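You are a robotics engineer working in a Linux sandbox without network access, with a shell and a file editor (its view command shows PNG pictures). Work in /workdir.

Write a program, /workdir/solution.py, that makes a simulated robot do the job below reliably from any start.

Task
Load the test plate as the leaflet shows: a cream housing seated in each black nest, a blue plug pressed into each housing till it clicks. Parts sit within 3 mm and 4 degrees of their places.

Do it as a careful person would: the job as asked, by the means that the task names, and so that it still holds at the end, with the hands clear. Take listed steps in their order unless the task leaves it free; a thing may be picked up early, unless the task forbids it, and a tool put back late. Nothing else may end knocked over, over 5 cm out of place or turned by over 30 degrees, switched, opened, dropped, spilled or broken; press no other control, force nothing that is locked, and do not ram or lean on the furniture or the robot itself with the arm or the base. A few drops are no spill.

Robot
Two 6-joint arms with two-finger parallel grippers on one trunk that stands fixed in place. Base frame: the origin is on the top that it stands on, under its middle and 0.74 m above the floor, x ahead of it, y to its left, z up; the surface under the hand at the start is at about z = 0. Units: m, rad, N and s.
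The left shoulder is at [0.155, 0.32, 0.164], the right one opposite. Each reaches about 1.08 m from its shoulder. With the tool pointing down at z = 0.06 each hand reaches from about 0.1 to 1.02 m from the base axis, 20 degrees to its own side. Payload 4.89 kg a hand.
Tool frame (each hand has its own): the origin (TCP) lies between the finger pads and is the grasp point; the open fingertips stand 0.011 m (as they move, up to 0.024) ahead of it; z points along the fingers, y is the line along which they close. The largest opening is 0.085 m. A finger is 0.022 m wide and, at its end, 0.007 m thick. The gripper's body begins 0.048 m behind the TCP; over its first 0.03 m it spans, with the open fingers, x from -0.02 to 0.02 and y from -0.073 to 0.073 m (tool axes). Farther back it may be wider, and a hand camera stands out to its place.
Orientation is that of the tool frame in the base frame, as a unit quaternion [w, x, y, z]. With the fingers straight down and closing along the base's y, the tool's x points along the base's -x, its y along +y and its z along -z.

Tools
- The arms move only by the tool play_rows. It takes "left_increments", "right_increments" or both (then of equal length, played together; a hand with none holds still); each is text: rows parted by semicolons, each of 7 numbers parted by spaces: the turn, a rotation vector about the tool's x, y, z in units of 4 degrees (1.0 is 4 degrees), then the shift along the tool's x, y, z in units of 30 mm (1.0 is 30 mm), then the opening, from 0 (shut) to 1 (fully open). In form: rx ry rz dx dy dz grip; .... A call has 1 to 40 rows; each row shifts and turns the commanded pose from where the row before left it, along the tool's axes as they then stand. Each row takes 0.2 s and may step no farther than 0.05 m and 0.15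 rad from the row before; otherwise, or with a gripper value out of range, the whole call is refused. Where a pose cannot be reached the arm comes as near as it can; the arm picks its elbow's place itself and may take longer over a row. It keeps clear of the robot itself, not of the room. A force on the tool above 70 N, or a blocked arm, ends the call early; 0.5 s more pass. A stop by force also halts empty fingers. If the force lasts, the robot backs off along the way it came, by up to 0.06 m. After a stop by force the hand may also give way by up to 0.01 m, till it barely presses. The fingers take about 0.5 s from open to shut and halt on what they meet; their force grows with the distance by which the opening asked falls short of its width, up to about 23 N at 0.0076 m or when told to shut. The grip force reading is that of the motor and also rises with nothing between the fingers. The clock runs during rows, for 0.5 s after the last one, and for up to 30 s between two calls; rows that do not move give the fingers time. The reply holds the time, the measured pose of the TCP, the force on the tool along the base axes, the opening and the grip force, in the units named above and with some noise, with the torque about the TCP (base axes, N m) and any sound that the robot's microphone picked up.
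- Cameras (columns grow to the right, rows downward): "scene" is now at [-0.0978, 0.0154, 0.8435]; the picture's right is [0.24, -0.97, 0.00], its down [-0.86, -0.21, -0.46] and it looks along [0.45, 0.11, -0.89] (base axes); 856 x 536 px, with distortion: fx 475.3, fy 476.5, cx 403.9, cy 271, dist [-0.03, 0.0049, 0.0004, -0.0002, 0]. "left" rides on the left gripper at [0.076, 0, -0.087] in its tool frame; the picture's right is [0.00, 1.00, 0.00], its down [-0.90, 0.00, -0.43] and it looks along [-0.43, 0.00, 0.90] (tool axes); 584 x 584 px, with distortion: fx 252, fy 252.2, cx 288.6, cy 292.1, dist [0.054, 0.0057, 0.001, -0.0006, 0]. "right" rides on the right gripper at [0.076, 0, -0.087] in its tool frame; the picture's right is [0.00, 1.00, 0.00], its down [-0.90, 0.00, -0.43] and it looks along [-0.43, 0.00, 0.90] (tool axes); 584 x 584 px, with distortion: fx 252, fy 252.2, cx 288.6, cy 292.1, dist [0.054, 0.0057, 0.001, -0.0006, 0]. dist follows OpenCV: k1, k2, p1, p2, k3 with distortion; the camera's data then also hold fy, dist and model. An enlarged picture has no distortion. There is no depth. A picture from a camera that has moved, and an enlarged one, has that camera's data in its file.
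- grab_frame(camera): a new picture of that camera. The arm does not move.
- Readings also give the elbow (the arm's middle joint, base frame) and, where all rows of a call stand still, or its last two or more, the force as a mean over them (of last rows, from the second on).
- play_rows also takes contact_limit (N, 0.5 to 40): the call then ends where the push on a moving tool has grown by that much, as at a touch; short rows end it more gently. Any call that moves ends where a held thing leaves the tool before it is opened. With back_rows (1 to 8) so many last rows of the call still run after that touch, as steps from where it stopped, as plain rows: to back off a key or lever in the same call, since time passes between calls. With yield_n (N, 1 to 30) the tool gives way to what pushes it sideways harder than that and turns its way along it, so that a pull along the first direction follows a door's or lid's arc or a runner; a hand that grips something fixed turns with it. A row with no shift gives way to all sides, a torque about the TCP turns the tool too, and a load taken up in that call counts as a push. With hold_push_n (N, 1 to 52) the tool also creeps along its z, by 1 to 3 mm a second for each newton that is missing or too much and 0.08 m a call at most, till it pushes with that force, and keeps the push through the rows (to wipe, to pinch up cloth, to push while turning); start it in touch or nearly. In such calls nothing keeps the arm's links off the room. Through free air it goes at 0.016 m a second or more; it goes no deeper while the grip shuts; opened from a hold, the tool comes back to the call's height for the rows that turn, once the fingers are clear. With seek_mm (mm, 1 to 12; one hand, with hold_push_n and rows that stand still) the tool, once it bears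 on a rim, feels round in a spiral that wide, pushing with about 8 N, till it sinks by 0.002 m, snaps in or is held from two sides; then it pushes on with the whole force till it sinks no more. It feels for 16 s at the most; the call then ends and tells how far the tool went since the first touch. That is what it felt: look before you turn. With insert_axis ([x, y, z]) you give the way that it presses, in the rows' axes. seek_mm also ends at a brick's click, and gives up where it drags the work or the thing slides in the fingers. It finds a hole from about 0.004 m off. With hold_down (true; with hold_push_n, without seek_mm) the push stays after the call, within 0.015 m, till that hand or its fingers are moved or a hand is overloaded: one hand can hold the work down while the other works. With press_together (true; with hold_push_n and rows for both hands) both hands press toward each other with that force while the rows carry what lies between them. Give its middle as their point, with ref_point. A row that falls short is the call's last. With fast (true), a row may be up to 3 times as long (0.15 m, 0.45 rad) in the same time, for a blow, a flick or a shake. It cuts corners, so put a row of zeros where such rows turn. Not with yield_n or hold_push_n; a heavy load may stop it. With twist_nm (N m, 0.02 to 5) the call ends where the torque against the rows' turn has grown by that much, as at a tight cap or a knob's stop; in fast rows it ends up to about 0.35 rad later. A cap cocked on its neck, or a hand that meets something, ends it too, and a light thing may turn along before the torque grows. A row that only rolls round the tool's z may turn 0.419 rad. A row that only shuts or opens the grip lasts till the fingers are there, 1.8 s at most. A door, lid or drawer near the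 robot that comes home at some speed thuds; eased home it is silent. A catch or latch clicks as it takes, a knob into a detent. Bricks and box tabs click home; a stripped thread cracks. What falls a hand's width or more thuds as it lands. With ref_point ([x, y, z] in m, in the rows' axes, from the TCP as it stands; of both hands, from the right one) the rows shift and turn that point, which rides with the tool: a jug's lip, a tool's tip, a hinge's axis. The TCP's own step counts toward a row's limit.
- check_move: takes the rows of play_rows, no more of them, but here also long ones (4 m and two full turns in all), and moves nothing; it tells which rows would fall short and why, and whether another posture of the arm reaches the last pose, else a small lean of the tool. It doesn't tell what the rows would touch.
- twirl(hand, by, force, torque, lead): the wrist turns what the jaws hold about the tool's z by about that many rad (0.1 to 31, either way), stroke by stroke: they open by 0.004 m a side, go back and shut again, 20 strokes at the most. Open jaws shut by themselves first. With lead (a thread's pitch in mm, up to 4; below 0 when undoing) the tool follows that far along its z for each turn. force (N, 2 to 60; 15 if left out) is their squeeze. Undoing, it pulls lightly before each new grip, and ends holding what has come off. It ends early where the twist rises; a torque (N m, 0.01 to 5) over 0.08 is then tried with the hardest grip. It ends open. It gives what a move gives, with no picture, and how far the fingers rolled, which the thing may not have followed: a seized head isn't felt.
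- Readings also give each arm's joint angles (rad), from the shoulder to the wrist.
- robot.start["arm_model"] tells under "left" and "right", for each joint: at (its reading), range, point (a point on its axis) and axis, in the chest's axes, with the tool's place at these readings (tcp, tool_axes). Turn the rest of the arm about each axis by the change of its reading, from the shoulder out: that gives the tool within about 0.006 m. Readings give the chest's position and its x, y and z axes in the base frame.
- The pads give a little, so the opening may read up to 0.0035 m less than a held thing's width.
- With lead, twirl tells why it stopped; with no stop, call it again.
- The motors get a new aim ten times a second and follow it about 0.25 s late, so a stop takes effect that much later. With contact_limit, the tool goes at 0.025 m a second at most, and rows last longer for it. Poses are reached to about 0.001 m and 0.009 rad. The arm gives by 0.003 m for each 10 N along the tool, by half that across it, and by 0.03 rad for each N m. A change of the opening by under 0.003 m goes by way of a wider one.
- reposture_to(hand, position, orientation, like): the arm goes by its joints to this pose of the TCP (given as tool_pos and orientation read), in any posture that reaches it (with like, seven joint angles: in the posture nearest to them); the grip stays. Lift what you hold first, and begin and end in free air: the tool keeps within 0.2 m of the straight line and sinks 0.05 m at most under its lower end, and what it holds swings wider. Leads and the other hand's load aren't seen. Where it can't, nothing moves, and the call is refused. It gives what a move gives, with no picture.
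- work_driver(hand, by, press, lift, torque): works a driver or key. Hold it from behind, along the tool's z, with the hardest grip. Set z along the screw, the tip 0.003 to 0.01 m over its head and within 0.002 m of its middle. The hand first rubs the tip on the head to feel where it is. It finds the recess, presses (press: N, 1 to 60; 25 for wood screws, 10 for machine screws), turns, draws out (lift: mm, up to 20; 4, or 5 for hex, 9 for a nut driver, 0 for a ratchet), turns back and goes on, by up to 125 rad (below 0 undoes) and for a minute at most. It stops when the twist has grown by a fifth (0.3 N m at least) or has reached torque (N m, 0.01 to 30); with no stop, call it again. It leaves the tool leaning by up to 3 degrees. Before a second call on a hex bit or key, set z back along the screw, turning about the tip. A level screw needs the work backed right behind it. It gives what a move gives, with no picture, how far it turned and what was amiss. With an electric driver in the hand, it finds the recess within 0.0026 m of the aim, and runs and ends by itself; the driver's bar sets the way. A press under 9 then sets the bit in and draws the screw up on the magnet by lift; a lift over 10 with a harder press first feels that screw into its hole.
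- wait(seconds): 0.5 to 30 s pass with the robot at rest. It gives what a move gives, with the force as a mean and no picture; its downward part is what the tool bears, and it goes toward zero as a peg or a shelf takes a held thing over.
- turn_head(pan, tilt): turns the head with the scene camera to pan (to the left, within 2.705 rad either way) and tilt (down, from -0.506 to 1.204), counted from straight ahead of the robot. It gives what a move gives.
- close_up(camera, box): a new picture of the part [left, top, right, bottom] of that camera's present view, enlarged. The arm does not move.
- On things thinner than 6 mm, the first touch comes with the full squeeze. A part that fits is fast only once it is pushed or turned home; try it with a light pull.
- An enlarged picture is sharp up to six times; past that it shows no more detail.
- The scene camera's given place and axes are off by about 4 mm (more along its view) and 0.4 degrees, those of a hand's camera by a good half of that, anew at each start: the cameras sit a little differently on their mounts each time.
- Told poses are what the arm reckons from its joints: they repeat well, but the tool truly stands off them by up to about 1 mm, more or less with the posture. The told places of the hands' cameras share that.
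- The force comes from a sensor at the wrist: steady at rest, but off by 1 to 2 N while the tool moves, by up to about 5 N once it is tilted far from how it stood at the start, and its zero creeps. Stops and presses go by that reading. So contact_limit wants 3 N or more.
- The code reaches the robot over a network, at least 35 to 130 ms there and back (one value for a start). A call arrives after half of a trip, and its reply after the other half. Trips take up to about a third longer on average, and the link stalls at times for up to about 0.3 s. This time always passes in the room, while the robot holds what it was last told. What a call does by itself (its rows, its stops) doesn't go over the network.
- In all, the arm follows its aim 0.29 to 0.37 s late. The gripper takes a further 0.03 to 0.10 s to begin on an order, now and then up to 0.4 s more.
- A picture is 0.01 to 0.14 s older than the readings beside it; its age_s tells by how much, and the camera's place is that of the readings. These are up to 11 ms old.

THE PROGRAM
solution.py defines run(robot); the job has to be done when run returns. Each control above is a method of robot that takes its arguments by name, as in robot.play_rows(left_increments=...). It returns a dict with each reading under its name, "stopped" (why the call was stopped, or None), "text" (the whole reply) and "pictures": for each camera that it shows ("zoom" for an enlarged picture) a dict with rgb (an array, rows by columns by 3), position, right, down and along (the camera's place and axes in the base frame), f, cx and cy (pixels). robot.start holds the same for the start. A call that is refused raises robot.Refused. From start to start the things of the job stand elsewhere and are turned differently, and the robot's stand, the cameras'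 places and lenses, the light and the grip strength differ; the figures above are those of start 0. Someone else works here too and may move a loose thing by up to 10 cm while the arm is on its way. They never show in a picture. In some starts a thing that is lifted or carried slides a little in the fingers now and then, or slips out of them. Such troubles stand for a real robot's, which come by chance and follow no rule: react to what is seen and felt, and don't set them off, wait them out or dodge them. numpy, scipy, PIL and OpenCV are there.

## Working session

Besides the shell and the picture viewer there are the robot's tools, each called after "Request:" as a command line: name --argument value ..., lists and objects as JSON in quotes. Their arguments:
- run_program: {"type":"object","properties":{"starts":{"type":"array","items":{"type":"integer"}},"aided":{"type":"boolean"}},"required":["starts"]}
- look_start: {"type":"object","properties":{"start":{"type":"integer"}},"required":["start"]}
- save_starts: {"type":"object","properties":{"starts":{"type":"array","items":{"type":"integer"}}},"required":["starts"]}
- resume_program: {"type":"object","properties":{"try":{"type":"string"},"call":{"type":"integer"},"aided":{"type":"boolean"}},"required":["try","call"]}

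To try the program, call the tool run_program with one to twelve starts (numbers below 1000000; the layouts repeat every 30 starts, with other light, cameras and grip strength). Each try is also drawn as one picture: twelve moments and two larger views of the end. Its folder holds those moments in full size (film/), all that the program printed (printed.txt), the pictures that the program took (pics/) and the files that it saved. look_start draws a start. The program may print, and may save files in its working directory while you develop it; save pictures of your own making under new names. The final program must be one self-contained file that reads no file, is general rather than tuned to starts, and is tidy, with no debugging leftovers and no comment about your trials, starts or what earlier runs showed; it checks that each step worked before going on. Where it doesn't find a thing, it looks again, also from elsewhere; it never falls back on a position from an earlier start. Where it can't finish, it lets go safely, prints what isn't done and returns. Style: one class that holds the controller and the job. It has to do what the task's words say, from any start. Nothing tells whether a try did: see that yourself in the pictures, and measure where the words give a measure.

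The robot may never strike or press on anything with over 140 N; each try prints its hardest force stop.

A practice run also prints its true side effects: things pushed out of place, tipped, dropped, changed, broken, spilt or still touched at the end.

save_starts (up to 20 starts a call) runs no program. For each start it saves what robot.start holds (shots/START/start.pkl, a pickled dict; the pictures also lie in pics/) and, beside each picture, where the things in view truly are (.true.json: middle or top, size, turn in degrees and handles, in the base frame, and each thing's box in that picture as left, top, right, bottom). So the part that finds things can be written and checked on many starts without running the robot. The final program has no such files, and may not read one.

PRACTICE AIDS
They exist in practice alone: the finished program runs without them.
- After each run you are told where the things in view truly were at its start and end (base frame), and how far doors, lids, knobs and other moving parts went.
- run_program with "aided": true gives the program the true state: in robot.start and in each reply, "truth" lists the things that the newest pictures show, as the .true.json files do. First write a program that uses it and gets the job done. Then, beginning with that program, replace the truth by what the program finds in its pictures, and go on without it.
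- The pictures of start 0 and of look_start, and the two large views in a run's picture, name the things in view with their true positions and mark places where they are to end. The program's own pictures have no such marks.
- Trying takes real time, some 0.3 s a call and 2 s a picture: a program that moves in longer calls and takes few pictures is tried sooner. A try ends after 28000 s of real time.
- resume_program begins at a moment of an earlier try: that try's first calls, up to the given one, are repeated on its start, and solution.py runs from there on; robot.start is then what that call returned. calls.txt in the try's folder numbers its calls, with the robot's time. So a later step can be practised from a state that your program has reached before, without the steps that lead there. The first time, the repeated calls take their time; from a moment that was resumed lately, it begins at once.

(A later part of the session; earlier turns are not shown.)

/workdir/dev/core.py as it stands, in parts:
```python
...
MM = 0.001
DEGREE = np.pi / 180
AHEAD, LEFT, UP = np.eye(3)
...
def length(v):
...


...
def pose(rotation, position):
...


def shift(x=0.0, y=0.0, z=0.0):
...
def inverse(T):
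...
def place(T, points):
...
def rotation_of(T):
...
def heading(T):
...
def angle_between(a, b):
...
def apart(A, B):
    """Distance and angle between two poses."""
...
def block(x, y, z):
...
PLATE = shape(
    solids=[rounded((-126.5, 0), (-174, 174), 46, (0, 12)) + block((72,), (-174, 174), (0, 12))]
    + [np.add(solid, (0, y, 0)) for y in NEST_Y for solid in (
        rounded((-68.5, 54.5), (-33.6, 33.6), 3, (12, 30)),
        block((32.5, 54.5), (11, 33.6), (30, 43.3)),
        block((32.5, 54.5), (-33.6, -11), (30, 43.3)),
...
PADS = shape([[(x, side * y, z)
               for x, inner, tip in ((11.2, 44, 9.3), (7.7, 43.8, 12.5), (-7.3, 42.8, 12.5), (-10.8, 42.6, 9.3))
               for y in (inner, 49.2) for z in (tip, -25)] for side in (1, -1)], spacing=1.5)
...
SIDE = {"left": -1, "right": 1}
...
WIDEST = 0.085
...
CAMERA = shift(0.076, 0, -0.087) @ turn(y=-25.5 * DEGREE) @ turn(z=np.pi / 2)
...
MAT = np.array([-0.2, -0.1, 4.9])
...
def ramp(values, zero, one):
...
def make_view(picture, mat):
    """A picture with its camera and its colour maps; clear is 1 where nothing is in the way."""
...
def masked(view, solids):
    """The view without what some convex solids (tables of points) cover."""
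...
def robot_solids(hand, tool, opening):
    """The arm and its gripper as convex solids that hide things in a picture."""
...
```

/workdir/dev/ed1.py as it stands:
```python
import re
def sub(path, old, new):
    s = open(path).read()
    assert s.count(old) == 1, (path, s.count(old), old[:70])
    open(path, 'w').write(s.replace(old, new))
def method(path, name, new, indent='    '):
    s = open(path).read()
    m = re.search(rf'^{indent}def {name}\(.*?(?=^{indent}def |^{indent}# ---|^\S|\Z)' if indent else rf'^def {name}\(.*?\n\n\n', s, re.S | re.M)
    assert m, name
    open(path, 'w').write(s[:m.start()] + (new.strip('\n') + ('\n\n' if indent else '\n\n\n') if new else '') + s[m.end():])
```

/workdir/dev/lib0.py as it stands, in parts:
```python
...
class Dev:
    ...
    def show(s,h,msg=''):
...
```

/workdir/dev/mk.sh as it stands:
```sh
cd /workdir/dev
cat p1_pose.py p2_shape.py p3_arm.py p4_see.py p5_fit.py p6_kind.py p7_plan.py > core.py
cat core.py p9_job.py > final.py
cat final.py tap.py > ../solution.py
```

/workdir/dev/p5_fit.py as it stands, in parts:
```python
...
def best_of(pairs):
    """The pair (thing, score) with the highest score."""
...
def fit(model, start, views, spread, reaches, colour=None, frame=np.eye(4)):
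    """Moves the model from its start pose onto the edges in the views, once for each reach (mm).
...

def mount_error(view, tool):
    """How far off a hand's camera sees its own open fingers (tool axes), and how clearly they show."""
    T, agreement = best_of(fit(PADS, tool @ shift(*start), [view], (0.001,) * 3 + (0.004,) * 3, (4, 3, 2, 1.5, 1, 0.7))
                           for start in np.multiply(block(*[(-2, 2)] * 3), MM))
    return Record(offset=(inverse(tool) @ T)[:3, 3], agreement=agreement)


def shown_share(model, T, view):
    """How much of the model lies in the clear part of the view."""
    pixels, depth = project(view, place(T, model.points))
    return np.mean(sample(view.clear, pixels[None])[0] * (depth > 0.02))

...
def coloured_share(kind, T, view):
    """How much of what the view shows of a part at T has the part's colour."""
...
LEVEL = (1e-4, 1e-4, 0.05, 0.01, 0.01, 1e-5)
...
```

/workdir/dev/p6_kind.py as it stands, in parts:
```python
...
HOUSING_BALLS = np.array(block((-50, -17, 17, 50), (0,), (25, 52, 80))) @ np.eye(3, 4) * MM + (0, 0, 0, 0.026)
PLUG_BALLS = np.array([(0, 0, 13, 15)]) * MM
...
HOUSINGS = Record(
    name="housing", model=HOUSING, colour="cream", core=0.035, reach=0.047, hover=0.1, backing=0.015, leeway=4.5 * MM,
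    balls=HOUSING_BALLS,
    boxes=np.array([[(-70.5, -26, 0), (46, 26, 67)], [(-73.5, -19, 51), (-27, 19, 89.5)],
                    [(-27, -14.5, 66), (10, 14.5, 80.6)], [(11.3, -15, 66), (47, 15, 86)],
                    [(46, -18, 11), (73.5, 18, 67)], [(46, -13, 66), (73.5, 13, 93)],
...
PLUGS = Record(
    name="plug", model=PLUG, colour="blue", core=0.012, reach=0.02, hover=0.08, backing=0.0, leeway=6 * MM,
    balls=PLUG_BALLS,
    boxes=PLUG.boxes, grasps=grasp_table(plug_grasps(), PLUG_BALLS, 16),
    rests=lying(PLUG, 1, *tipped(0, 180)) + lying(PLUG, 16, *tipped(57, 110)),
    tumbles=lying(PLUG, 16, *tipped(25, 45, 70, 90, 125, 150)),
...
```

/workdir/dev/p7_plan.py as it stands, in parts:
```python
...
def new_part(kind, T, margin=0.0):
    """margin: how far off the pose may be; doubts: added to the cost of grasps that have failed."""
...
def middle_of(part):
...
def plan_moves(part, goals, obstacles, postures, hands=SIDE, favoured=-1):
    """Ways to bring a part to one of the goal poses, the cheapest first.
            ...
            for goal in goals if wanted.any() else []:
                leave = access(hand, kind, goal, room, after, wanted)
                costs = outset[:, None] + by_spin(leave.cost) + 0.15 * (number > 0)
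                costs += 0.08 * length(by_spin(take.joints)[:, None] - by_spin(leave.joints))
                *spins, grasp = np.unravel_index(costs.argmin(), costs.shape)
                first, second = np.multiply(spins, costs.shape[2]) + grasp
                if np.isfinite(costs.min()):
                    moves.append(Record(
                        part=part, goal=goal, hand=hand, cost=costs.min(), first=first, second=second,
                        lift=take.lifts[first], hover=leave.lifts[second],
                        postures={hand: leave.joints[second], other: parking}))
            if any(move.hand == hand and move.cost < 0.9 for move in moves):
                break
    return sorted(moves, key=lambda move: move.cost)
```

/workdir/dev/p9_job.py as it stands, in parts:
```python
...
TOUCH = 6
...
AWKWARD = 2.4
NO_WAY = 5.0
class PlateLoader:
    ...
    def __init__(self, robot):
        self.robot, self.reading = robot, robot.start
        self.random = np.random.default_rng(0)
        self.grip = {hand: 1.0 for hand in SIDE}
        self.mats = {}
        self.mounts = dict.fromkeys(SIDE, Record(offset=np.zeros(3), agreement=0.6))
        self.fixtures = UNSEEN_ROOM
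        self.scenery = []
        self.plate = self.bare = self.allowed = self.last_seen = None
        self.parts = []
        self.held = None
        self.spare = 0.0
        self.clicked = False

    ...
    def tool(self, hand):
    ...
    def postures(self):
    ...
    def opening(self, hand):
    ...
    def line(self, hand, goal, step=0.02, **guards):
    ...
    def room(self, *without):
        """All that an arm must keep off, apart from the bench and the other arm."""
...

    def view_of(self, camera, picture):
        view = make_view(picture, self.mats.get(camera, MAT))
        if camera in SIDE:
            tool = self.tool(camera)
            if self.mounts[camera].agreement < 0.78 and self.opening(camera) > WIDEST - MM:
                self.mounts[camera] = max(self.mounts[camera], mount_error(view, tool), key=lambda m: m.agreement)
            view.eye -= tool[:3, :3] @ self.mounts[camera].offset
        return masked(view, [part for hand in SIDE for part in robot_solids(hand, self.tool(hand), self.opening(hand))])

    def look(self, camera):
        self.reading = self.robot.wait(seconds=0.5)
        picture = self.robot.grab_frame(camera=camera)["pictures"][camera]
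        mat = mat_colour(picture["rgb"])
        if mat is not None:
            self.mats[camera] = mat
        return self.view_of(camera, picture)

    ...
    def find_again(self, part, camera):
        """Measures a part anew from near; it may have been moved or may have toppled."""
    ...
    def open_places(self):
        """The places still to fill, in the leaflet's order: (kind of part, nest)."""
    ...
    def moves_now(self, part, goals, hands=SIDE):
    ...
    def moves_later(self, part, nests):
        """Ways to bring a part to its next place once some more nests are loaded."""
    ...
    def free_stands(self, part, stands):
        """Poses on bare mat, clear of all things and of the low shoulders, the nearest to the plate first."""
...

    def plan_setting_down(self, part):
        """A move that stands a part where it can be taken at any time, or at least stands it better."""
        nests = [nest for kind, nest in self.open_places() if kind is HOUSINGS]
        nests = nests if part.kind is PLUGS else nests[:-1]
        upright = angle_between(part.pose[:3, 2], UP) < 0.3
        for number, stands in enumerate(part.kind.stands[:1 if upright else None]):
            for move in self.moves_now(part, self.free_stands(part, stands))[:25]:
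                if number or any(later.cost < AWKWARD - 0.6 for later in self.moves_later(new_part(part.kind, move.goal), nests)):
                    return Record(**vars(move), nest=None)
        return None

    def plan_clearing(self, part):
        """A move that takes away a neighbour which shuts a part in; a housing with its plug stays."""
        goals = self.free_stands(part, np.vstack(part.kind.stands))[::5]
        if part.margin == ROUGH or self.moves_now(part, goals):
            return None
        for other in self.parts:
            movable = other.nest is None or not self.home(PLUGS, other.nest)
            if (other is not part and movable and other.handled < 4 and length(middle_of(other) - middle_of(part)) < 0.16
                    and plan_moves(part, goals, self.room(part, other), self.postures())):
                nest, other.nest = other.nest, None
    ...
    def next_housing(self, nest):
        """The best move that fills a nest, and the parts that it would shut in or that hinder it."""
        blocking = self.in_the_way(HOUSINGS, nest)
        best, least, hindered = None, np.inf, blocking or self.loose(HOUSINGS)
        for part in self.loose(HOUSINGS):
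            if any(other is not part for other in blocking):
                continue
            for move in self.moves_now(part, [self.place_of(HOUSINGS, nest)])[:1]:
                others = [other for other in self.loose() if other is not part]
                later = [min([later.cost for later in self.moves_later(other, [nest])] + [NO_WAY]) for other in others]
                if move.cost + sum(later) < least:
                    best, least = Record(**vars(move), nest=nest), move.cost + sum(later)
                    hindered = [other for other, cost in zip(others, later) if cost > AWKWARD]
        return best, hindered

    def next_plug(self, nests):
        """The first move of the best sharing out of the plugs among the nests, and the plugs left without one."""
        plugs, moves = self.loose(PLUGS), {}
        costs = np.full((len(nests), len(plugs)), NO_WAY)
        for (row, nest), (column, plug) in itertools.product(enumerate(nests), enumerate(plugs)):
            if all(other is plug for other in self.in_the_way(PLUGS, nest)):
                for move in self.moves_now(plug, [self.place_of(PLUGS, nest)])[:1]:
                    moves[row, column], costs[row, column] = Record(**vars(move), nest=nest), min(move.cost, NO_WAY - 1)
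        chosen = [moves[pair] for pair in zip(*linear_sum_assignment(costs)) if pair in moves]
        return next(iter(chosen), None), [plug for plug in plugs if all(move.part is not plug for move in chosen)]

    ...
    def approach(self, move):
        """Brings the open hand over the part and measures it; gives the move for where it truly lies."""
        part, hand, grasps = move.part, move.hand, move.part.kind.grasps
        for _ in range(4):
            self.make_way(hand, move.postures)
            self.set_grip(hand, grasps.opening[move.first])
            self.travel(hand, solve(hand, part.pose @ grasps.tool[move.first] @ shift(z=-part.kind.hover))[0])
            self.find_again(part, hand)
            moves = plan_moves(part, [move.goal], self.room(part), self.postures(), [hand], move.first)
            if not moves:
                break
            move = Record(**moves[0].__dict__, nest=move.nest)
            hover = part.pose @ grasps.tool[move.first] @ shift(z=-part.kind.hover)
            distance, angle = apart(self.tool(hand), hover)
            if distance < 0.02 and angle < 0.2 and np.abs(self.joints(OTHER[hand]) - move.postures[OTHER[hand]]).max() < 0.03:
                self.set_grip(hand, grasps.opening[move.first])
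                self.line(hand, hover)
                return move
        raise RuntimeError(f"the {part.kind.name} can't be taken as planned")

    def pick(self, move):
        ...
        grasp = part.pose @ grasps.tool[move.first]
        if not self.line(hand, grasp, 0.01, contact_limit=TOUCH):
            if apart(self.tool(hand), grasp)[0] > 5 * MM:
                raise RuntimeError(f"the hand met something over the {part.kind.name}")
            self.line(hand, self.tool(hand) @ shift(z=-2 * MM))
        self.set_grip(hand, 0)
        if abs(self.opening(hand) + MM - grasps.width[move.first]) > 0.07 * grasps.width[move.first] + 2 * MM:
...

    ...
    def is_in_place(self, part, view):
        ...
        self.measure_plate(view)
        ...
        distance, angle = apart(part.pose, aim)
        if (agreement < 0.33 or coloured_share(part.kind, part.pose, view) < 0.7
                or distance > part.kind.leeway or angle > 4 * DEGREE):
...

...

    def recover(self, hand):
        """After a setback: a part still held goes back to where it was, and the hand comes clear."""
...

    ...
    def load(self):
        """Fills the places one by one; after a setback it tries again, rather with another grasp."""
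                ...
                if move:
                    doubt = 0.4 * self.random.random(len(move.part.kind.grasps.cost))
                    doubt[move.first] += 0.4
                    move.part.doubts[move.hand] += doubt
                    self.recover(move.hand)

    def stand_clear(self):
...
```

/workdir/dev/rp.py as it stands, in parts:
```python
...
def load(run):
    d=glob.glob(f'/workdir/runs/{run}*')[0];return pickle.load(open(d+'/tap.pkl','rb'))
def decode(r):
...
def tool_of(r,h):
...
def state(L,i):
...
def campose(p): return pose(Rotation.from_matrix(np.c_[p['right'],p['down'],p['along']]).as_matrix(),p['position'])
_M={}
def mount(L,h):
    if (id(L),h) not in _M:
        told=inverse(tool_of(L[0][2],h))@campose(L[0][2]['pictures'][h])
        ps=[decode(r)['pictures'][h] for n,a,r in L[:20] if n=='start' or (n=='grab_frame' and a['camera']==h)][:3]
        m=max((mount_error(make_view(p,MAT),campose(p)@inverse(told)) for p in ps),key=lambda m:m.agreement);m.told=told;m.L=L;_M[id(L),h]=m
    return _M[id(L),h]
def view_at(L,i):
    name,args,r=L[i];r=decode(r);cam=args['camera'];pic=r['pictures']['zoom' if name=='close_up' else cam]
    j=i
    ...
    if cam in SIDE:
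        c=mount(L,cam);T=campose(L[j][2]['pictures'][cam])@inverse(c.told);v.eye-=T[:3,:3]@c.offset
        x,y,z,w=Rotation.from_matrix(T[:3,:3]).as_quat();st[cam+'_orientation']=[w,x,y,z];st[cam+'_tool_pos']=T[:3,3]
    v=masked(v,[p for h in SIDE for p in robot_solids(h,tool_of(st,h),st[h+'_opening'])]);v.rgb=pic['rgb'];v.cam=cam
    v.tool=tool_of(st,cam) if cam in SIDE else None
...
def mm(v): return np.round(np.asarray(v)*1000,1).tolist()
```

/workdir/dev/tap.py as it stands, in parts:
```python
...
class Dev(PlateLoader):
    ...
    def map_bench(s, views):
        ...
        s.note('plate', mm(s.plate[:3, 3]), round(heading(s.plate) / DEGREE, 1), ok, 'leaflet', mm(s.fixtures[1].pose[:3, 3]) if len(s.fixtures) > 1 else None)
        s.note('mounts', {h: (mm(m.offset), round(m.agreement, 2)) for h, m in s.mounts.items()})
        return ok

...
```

```bash
cd /workdir/dev; cat > /tmp/e.py <<'EOF'
exec(open('ed1.py').read())
method('p5_fit.py', 'mount_error', '''
def mount_error(view, tool):
    """How far off a hand's camera sees its own open fingers (tool axes), and how clearly they show."""
    def pads_from(start):
        return fit(PADS, start, [view], (0.001,) * 3 + (0.004,) * 3, (4, 3, 2, 1.5, 1, 0.7))

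    T, _ = best_of(pads_from(tool @ shift(*np.multiply(start, MM)))
                   for start in block((-4, 0, 4), (-4, 0, 4), range(-12, 13, 4)))
    T, agreement = best_of(pads_from(T @ shift(z=along * MM)) for along in (-3, -1.5, 0, 1.5, 3))
    return Record(offset=(inverse(tool) @ T)[:3, 3], agreement=agreement)
''', '')
J='p9_job.py'
method(J, 'plan_setting_down', '''
    def plan_setting_down(self, part):
        """A move that stands a part where it can be taken at any time, or that leads on to a better stand."""
        kind, nests = part.kind, [nest for kind, nest in self.open_places() if kind is HOUSINGS]
        upright = angle_between(part.pose[:3, 2], UP) < 0.3
        moves = self.moves_now(part, self.free_stands(part, kind.stands[0]))
        for move in moves[:25]:
            onward = self.moves_later(new_part(kind, move.goal), nests if kind is PLUGS else nests[:-1])
            if onward and onward[0].cost < AWKWARD - 0.6:
                return move
        if upright or moves:
            return None if upright else moves[0]
        for rank in range(1, len(kind.stands)):
            for move in self.moves_now(part, self.free_stands(part, kind.stands[rank]))[:40:2]:
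                there = new_part(kind, move.goal)
                if plan_moves(there, shift(*middle_of(there)[:2]) @ np.vstack(kind.stands[:rank]),
                              self.room(part), self.postures()):
                    return move
        return None
''')
sub('p7_plan.py', 'part=part, goal=goal, hand=hand,', 'part=part, goal=goal, nest=None, hand=hand,')
sub(J, '''                    best, least = Record(**vars(move), nest=nest), move.cost + sum(later)
''', '''                    best, least, move.nest = move, move.cost + sum(later), nest
''')
sub(J, '''moves[row, column], costs[row, column] = Record(**vars(move), nest=nest), min(move.cost, NO_WAY - 1)''',
 '''moves[row, column], costs[row, column], move.nest = move, min(move.cost, NO_WAY - 1), nest''')
sub(J, '''            self.find_again(part, hand)
            moves = plan_moves(part, [move.goal], self.room(part), self.postures(), [hand], move.first)
            if not moves:
                break
            move = Record(**moves[0].__dict__, nest=move.nest)
''', '''            expected = part.pose
            self.find_again(part, hand)
            moves = plan_moves(part, [move.goal], self.room(part), self.postures(), [hand], move.first)
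            if not moves or (move.nest is None and apart(part.pose, expected)[1] > 0.5):
                break
            moves[0].nest, move = move.nest, moves[0]
''')
sub(J, '''        if not self.line(hand, grasp, 0.01, contact_limit=TOUCH):
            if apart(self.tool(hand), grasp)[0] > 5 * MM:
                raise RuntimeError(f"the hand met something over the {part.kind.name}")
            self.line(hand, self.tool(hand) @ shift(z=-2 * MM))
''', '''        free = self.line(hand, grasp, 0.01, contact_limit=TOUCH)
        if apart(self.tool(hand), grasp)[0] > 5 * MM:
            raise RuntimeError(f"the hand doesn't get down to the {part.kind.name}")
        if not free:
            self.line(hand, self.tool(hand) @ shift(z=-2 * MM))
''')
sub(J, '''                    doubt = 0.4 * self.random.random(len(move.part.kind.grasps.cost))
                    doubt[move.first] += 0.4
                    move.part.doubts[move.hand] += doubt
                    self.recover(move.hand)
''', '''                    self.distrust(move)
                    self.recover(move.hand)
''')
sub(J, '''    def recover(self, hand):''', '''    def distrust(self, move):
        """Makes a failed grasp and those like it dearer."""
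        tools = move.part.kind.grasps.tool
        distance, angle = apart(tools, tools[move.first])
        move.part.doubts[move.hand] += 0.5 * ramp(angle + 20 * distance, 0.9, 0) + 0.2 * self.random.random(len(tools))

    def recover(self, hand):''')
sub(J, "coloured_share(part.kind, part.pose, view) < 0.7", "coloured_share(part.kind, part.pose, view) < part.kind.cover")
sub('p6_kind.py', "leeway=4.5 * MM,\n    balls=HOUSING_BALLS,", "leeway=4.5 * MM,\n    cover=0.7, balls=HOUSING_BALLS,")
sub('p6_kind.py', "leeway=6 * MM,\n    balls=PLUG_BALLS,\n    boxes", "leeway=6 * MM,\n    cover=0.5, balls=PLUG_BALLS, boxes")
EOF
python /tmp/e.py; sh mk.sh; cat > x.py <<'EOF'
from rp import *
import os,time
seen=set()
for d in sorted(glob.glob('/workdir/runs/0[12]*'))[::-1]:
    s=d.split('_')[-1]
    if not os.path.exists(d+'/tap.pkl') or s in seen: continue
    L=pickle.load(open(d+'/tap.pkl','rb'))
    if L[0][2]['t']>1: continue
    seen.add(s);o=[]
    for h in SIDE:
        told=inverse(tool_of(L[0][2],h))@campose(L[0][2]['pictures'][h]);t=time.time()
        ps=[decode(r)['pictures'][h] for n,a,r in L[:20] if (n=='grab_frame' and a['camera']==h)][:2]
        o+=[h[0]]+[f"{mm(m.offset)}{m.agreement:.2f}".replace(' ','') for m in (mount_error(make_view(p,MAT),campose(p)@inverse(told)) for p in ps)]
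    print(s,*o,round(time.time()-t,1),flush=True)
EOF
python x.py
```

```text
start82 l [0.9,0.9,-0.1]0.81 [0.9,0.9,-0.4]0.81 r [-2.0,-2.4,-4.8]0.81 [-2.0,-2.4,-4.3]0.85 1.6
start75 l [-1.0,1.2,-1.1]0.80 [-1.1,1.3,-0.9]0.82 r [3.3,-0.2,-3.0]0.84 [3.3,-0.1,-2.9]0.85 1.8
start71 l [2.4,-1.7,-7.7]0.87 [2.4,-1.7,-7.7]0.88 r [-0.9,-0.5,1.9]0.78 [-0.9,-0.5,2.1]0.78 1.5
start57 l [0.2,-0.5,-2.1]0.83 [0.2,-0.5,-2.1]0.82 r [-4.4,-1.1,1.9]0.78 [-4.4,-1.1,1.7]0.80 1.5
start56 l [-2.2,2.2,6.0]0.70 [-2.4,2.0,5.5]0.72 r [1.5,0.9,-8.6]0.83 [1.6,0.9,-8.4]0.87 1.4
start55 l [-0.8,-0.8,1.7]0.77 [-0.8,-0.8,1.9]0.76 r [2.1,1.0,-3.8]0.80 [2.2,1.1,-3.9]0.78 1.5
start49 l [-0.7,1.2,6.2]0.76 [-0.7,1.2,5.6]0.77 r [-0.9,-0.6,0.7]0.82 [-0.9,-0.6,0.6]0.80 1.5
start48 l [4.4,-2.4,1.6]0.80 [4.4,-2.4,1.4]0.80 r [0.4,-0.2,3.5]0.78 [0.5,-0.1,2.3]0.79 1.5
start59 l [-0.0,-0.3,3.4]0.77 [-0.0,-0.3,3.3]0.76 r [-0.7,-0.1,1.5]0.80 [-0.7,-0.0,0.8]0.80 1.6
start52 l [-0.9,-0.3,1.9]0.80 [-0.9,-0.3,1.3]0.80 r [0.0,0.7,2.1]0.80 [0.1,0.7,1.2]0.81 1.5
start47 l [-1.5,-0.8,-0.8]0.80 [-1.5,-0.8,-1.0]0.79 r [-0.8,-0.1,-1.9]0.81 [-0.8,-0.1,-2.3]0.83 1.4
start45 l [-3.4,0.0,3.0]0.81 [-3.4,0.1,2.1]0.79 r [1.0,-0.4,-0.6]0.81 [1.0,-0.4,-0.8]0.82 1.5
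start42 l [2.1,-2.8,-3.9]0.82 [2.1,-2.7,-4.1]0.84 r [-0.1,1.1,1.2]0.79 [-0.1,1.2,0.7]0.78 1.4
start41 l [0.0,-1.0,2.8]0.75 [-0.0,-0.9,3.4]0.74 r [-0.4,-2.2,-1.8]0.81 [-0.3,-2.2,-2.1]0.80 1.5
start50 l [-1.7,0.1,-0.5]0.80 [-1.7,0.2,-1.1]0.81 r [2.6,-1.3,-1.0]0.80 [2.7,-1.3,-1.3]0.82 1.6
start43 l [-2.1,-1.2,0.6]0.79 [-2.1,-1.3,0.4]0.82 r [2.2,-2.7,3.8]0.79 [2.2,-2.7,3.3]0.77 1.6
start44 l [2.2,-3.1,-1.2]0.82 [2.3,-3.1,-1.4]0.83 r [0.4,1.6,5.4]0.77 [0.4,1.6,5.0]0.79 1.5
start36 l [2.4,0.0,2.2]0.77 [2.4,0.0,2.3]0.78 r [-2.8,1.1,4.4]0.80 [-2.8,1.2,3.6]0.78 2.3
start35 l [1.6,0.2,0.2]0.82 [1.6,0.3,0.1]0.83 r [-0.3,-1.7,4.0]0.79 [-0.3,-1.6,3.4]0.76 1.5
start33 l [0.6,0.4,2.5]0.79 [0.6,0.4,2.2]0.80 r [4.0,-1.9,-3.0]0.84 [4.0,-1.9,-3.2]0.83 1.6
start34 l [-0.5,0.6,2.1]0.78 [-0.6,0.6,1.7]0.76 r [2.8,4.7,-2.8]0.53 [6.2,1.9,-5.5]0.85 1.6
start32 l [1.6,-0.6,2.6]0.79 [1.6,-0.6,2.4]0.80 r [1.6,-2.7,-2.8]0.83 [1.6,-2.7,-3.0]0.84 1.8
start31 l [0.7,-3.2,-1.7]0.82 [0.7,-3.2,-1.8]0.80 r [-0.8,0.0,-2.2]0.80 [-0.7,0.1,-2.3]0.82 1.6
start30 l [-0.1,0.6,-1.1]0.80 [-0.1,0.6,-1.3]0.81 r [0.0,-1.6,2.3]0.71 [-0.0,-1.5,2.1]0.75 1.6
```

```bash
cd /workdir/dev; cat > x.py <<'EOF'
from rp import *
for run in ('029_start49','029_start48','029_start71'):
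    L=load(run);o=[]
    for i,(n,a,r) in enumerate(L):
        if n=='grab_frame' and a['camera'] in SIDE:
            h=a['camera'];told=inverse(tool_of(L[0][2],h))@campose(L[0][2]['pictures'][h]);T=campose(r['pictures'][h])@inverse(told)
            D=inverse(tool_of(state(L,i),h))@T;P=inverse(tool_of(state(L,i-2),h))@T
            o.append(f"{i}{h[0]}:{length(D[:3,3])*1000:.1f}/{length(rotation_of(D))/DEGREE:.2f}({length(P[:3,3])*1000:.1f})")
    print(run,' '.join(o))
print(L[i-1][2]['text'][:600]);print(r['text'][:600], r['pictures'][h].keys(), r['pictures'][h].get('age_s'))
EOF
python x.py
```

```text
029_start49 6l:1.2/0.28(1.3) 9l:0.1/0.06(0.0) 15r:2.4/0.24(2.5) 18r:0.5/0.11(0.4) 21r:1.3/0.22(1.2) 24r:1.2/0.12(1.5) 29l:0.5/0.13(0.6) 34l:1.3/0.15(1.2) 37l:2.2/0.20(2.1) 44l:0.7/0.18(0.8) 50l:0.6/0.16(0.6) 54l:1.9/0.30(1.9) 61l:1.6/0.32(1.6) 67l:1.6/0.24(1.7) 70l:1.5/0.20(1.5) 77l:1.6/0.32(1.6) 83l:1.7/0.30(1.7) 87l:1.2/0.20(1.0) 94l:0.4/0.08(0.4) 101l:0.2/0.07(0.3) 104l:0.9/0.18(1.0) 111l:0.2/0.02(0.2) 118l:0.3/0.07(0.3) 122l:0.7/0.11(0.8)
029_start48 6l:0.8/0.17(0.9) 9l:0.2/0.13(0.3) 15r:2.0/0.16(1.8) 18r:0.4/0.11(0.4) 21r:0.3/0.14(0.4) 26r:0.9/0.07(0.8) 33r:0.4/0.08(0.3) 40r:0.2/0.08(0.3) 45l:0.8/0.08(0.8) 52l:0.2/0.04(0.2) 59l:0.2/0.07(0.3) 62l:0.6/0.17(0.6) 69l:0.3/0.03(0.3) 76l:0.5/0.06(0.3) 81r:1.7/0.20(1.7) 89r:1.9/0.18(2.0) 97r:1.9/0.13(2.0) 104l:0.5/0.22(0.6) 109l:0.2/0.16(0.2) 117l:0.2/0.09(0.2) 125l:0.4/0.06(0.4) 128l:0.2/0.10(0.2) 136l:0.1/0.11(0.2) 144l:0.2/0.12(0.2)
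029_start71 6l:0.7/0.19(0.7) 9l:0.5/0.15(0.5) 15r:2.5/0.28(2.6) 18r:0.4/0.04(0.3) 21r:1.0/0.17(1.0) 26l:1.0/0.26(1.0) 33l:0.6/0.10(0.6) 40l:0.3/0.06(0.3) 43l:0.8/0.20(0.7) 53l:0.5/0.29(0.6) 56l:0.8/0.12(0.8) 59l:0.7/0.07(0.7) 63l:0.6/0.27(0.6) 70l:0.2/0.14(0.1) 77l:0.2/0.09(0.2) 80l:0.7/0.25(0.8) 87l:0.6/0.07(0.6) 94l:0.4/0.08(0.5) 98l:0.7/0.13(0.8) 106l:0.3/0.11(0.2) 114l:0.3/0.16(0.3) 119r:1.1/0.11(1.1) 129r:2.0/0.16(2.1) 133r:2.5/0.24(2.5) 143r:0.9/0.16(0.8) 153r:2.0/0.20(2.1) 161r:0.5/0.09(0.5) 169r:0.2/0.12(0.3) 172r:0.4/0.17(0.4) 180r:0.3/0.10(0.4) 188r:0.4/0.10(0.3)
takenTraceback (most recent call last):
  File "/workdir/dev/x.py", line 10, in <module>
    print(L[i-1][2]['text'][:600]);print(r['text'][:600], r['pictures'][h].keys(), r['pictures'][h].get('age_s'))
                                                          ~~~~~~~~~~~~~^^^
KeyError: 'right'
```

```bash
cd /workdir/dev; cat > x.py <<'EOF'
from rp import *
for run in ('029_start49','029_start48','029_start71','029_start56','029_start57'):
  L=load(run)
  for h in SIDE:
    D=[(tool_of(state(L,i),h),campose(r['pictures'][h]),i) for i,(n,a,r) in enumerate(L) if (n=='grab_frame' and a['camera']==h) or n=='start']
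    if len(D)<6: continue
    A=np.vstack([np.c_[T[:3,:3],np.eye(3)] for T,C,_ in D]);b=np.concatenate([(C-T)[:3,3] for T,C,_ in D])
    x=np.linalg.lstsq(A,b,rcond=None)[0];x0=np.linalg.lstsq(A[:,:3],b,rcond=None)[0]
    br=np.concatenate([rotation_of(C@inverse(T@CAMERA)) for T,C,_ in D]);y=np.linalg.lstsq(A,br,rcond=None)[0];y0=np.linalg.lstsq(A[:,:3],br,rcond=None)[0]
    print(run,h,len(D),mm(x),'res',mm(np.abs(A@x-b).max()),'rigid',mm(x0),mm(np.abs(A[:,:3]@x0-b).max()),'rot',np.round(y/DEGREE,2),np.round(np.abs(A@y-br).max()/DEGREE,2),np.round(np.abs(A[:,:3]@y0-br).max()/DEGREE,2))
    if run=='029_start71' and h=='right':
        for T,C,i in D: print(i,mm(T[:3,3]),round(heading(T)/DEGREE),mm((inverse(T)@C)[:3,3]),np.round(rotation_of(inverse(T@CAMERA)@C)/DEGREE,2))
EOF
python x.py
```

```text
029_start49 left 21 [75.7, -0.0, -87.0, 0.2, 0.6, -1.3] res 0.4 rigid [75.4, -0.0, -85.7] 1.7 rot [-0.01  0.02  0.04  0.13 -0.06  0.01] 0.12 0.26
029_start48 left 16 [76.9, 0.1, -86.0, -0.3, -0.1, -0.5] res 0.4 rigid [77.1, -0.0, -85.4] 0.8 rot [-0.03  0.01 -0.17 -0.07 -0.03 -0.14] 0.13 0.14
029_start48 right 10 [75.6, -0.0, -87.2, -1.1, 0.1, -0.4] res 0.3 rigid [75.8, 0.1, -86.7] 1.2 rot [ 0.    0.02  0.16 -0.02 -0.05  0.21] 0.08 0.1
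029_start71 left 19 [75.6, -0.0, -86.9, -0.1, -0.5, -1.2] res 0.4 rigid [75.8, -0.3, -85.7] 0.7 rot [-0.    0.02 -0.09  0.04 -0.1   0.06] 0.09 0.16
029_start71 right 14 [75.7, -0.0, -86.7, -0.5, -1.2, 0.0] res 0.3 rigid [76.3, -0.6, -86.9] 1.4 rot [-0.02  0.03  0.04  0.03 -0.12  0.19] 0.11 0.18
0 [385.4, 48.1, 341.4] 180 [76.5, -1.3, -86.6] [-0.13  0.06 -0.08]
15 [400.2, -0.5, 420.7] -31 [76.1, 1.2, -86.6] [ 0.11  0.01 -0.19]
18 [271.0, 100.0, 329.3] -180 [76.2, -1.0, -86.5] [-0.1   0.06 -0.1 ]
21 [399.8, 368.7, 249.2] 135 [75.2, -1.3, -86.8] [ 0.02  0.11 -0.09]
119 [32.5, 284.9, 118.4] -135 [76.7, -0.6, -87.2] [-0.08  0.1  -0.17]
129 [41.9, 268.0, 115.1] -91 [77.0, 0.3, -87.5] [ 0.    0.08 -0.17]
133 [50.0, 275.8, 117.6] -44 [76.1, 1.1, -86.9] [ 0.09  0.08 -0.16]
143 [34.2, 278.2, 118.3] -136 [76.9, -0.6, -86.9] [-0.12  0.05 -0.24]
153 [33.4, 277.6, 118.1] -89 [76.8, 0.6, -87.2] [ 0.01  0.06 -0.22]
161 [336.3, 414.0, 197.3] 180 [76.0, -1.0, -86.7] [-0.06  0.11 -0.05]
169 [310.0, 415.6, 212.0] 180 [76.2, -1.5, -86.8] [-0.07  0.16 -0.09]
172 [171.7, 279.1, 130.8] 180 [76.2, -1.0, -86.9] [ 0.01  0.13 -0.13]
180 [337.1, 303.7, 196.0] 180 [76.1, -1.3, -86.8] [-0.09  0.15 -0.06]
188 [328.3, 304.5, 218.0] 179 [76.4, -1.3, -87.0] [-0.13  0.16 -0.08]
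029_start56 right 6 [75.7, -0.0, -85.6, 1.4, 0.0, 1.0] res 0.3 rigid [74.7, -0.2, -86.6] 2.2 rot [ 0.01 -0.03 -0.14 -0.07  0.05 -0.12] 0.06 0.12
029_start57 left 19 [75.7, -0.0, -86.3, 0.5, 0.3, -0.8] res 0.3 rigid [75.3, 0.2, -85.5] 1.1 rot [-0.   -0.01  0.17  0.01  0.02  0.18] 0.1 0.12
029_start57 right 7 [75.8, 0.0, -84.6, 1.4, 0.2, 2.0] res 0.3 rigid [75.7, -0.3, -86.5] 1.6 rot [-0.    0.02 -0.55  0.03 -0.05 -0.57] 0.11 0.11
```

```bash
cd /workdir/dev; cat > /tmp/e.py <<'EOF'
exec(open('ed1.py').read())
method('p5_fit.py', 'mount_error', '''
def find_mount(view, tool):
    """Where a hand's camera truly sits in the tool frame, by the open fingers, and how clearly they show."""
    def pads_from(start):
        return fit(PADS, start, [view], (0.001,) * 3 + (0.004,) * 3, (4, 3, 2, 1.5, 1, 0.7))

    T, _ = best_of(pads_from(tool @ shift(*np.multiply(start, MM)))
                   for start in block((-4, 0, 4), (-4, 0, 4), range(-12, 13, 4)))
    T, agreement = best_of(pads_from(T @ shift(z=along * MM)) for along in (-3, -1.5, 0, 1.5, 3))
    return Record(eye=(view.eye - T[:3, 3]) @ tool[:3, :3], agreement=agreement)
''', '')
J='p9_job.py'
method(J,'view_of','''
    def view_of(self, camera, picture):
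        view = make_view(picture, self.mats.get(camera, MAT))
        if camera in SIDE:
            tool = self.tool(camera)
            mount = self.mounts.setdefault(camera, Record(eye=place(inverse(tool), view.eye), agreement=0.6))
            if mount.agreement < 0.78 and self.opening(camera) > WIDEST - MM:
                self.mounts[camera] = max(mount, find_mount(view, tool), key=lambda mount: mount.agreement)
            view.eye = place(tool, self.mounts[camera].eye)
        return masked(view, [points for hand in SIDE for points in robot_solids(hand, self.tool(hand), self.opening(hand))])
''')
sub(J,'''        self.mats = {}
        self.mounts = dict.fromkeys(SIDE, Record(offset=np.zeros(3), agreement=0.6))
''','''        self.mats, self.mounts = {}, {}
''')
sub('tap.py','(mm(m.offset), round(m.agreement, 2))','(mm(CAMERA[:3, 3] - m.eye), float(round(m.agreement, 2)))')
s=open('rp.py').read()
a=s.index('def mount(');b=s.index('def view_at')
s=s[:a]+'''def mount(L,h):
    if (id(L),h) not in _M:
        I=[i for i,(n,a,r) in enumerate(L[:24]) if n=='start' or (n=='grab_frame' and a['camera']==h)][:3]
        m=max((find_mount(make_view(decode(L[i][2])['pictures'][h],MAT),tool_of(state(L,i),h)) for i in I),key=lambda m:m.agreement);m.L=L;_M[id(L),h]=m
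    return _M[id(L),h]
'''+s[b:]
a=s.index('        c=mount(L,cam)');b=s.index('    v=masked(v,')
s=s[:a]+'        v.eye=place(tool_of(st,cam),mount(L,cam).eye)\n'+s[b:]
open('rp.py','w').write(s)
EOF
python /tmp/e.py; sh mk.sh; cat > x.py <<'EOF'
from rp import *
for run in ('029_start49','029_start48','029_start71','029_start56'):
  L=load(run)
  for h in SIDE:
    print(run,h,[mm(find_mount(make_view(decode(r)['pictures'][h],MAT),tool_of(state(L,i),h)).eye) for i,(n,a,r) in enumerate(L[:22]) if n=='start' or (n=='grab_frame' and a['camera']==h)])
L=load('029_start56');print(fit(PLATE,shift(.3545,.1148),[view_at(L,21)],LEVEL,(6,4,3,2,2,1.5)))
EOF
python x.py
```

```text
029_start49 left [[76.1, -0.6, -91.2], [75.7, -0.4, -91.4], [76.1, -0.6, -91.1]]
029_start49 right [[75.7, 1.1, -86.9], [75.6, 1.5, -87.2], [75.6, 1.0, -87.0], [75.4, 1.0, -87.2]]
029_start48 left [[72.7, 2.3, -86.6], [72.6, 2.1, -87.2], [72.8, 2.2, -86.6]]
029_start48 right [[76.3, 0.3, -89.0], [76.0, 0.2, -90.5], [76.2, 0.0, -89.3], [76.1, -0.0, -89.2]]
029_start71 left [[73.4, 1.0, -78.2], [73.3, 1.2, -78.3], [73.4, 1.3, -78.1]]
029_start71 right [[77.3, -0.8, -88.0], [77.0, -0.8, -88.8], [77.3, -0.8, -88.8], [77.2, -0.9, -88.3]]
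029_start56 left [[77.2, -1.9, -91.0], [77.3, -2.2, -91.4], [77.4, -2.0, -90.8]]
029_start56 right [[72.7, -0.9, -77.9], [72.7, -1.2, -77.8], [72.7, -1.0, -77.9], [72.6, -1.0, -78.0]]
(array([[ 9.99999934e-01,  3.62684394e-04,  1.28513363e-06,
         3.54620395e-01],
       [-3.62684391e-04,  9.99999934e-01, -2.43495883e-06,
         1.15570494e-01],
       [-1.28601666e-06,  2.43449257e-06,  1.00000000e+00,
        -1.74549310e-07],
       [ 0.00000000e+00,  0.00000000e+00,  0.00000000e+00,
         1.00000000e+00]]), np.float64(0.6828065106390289))
```

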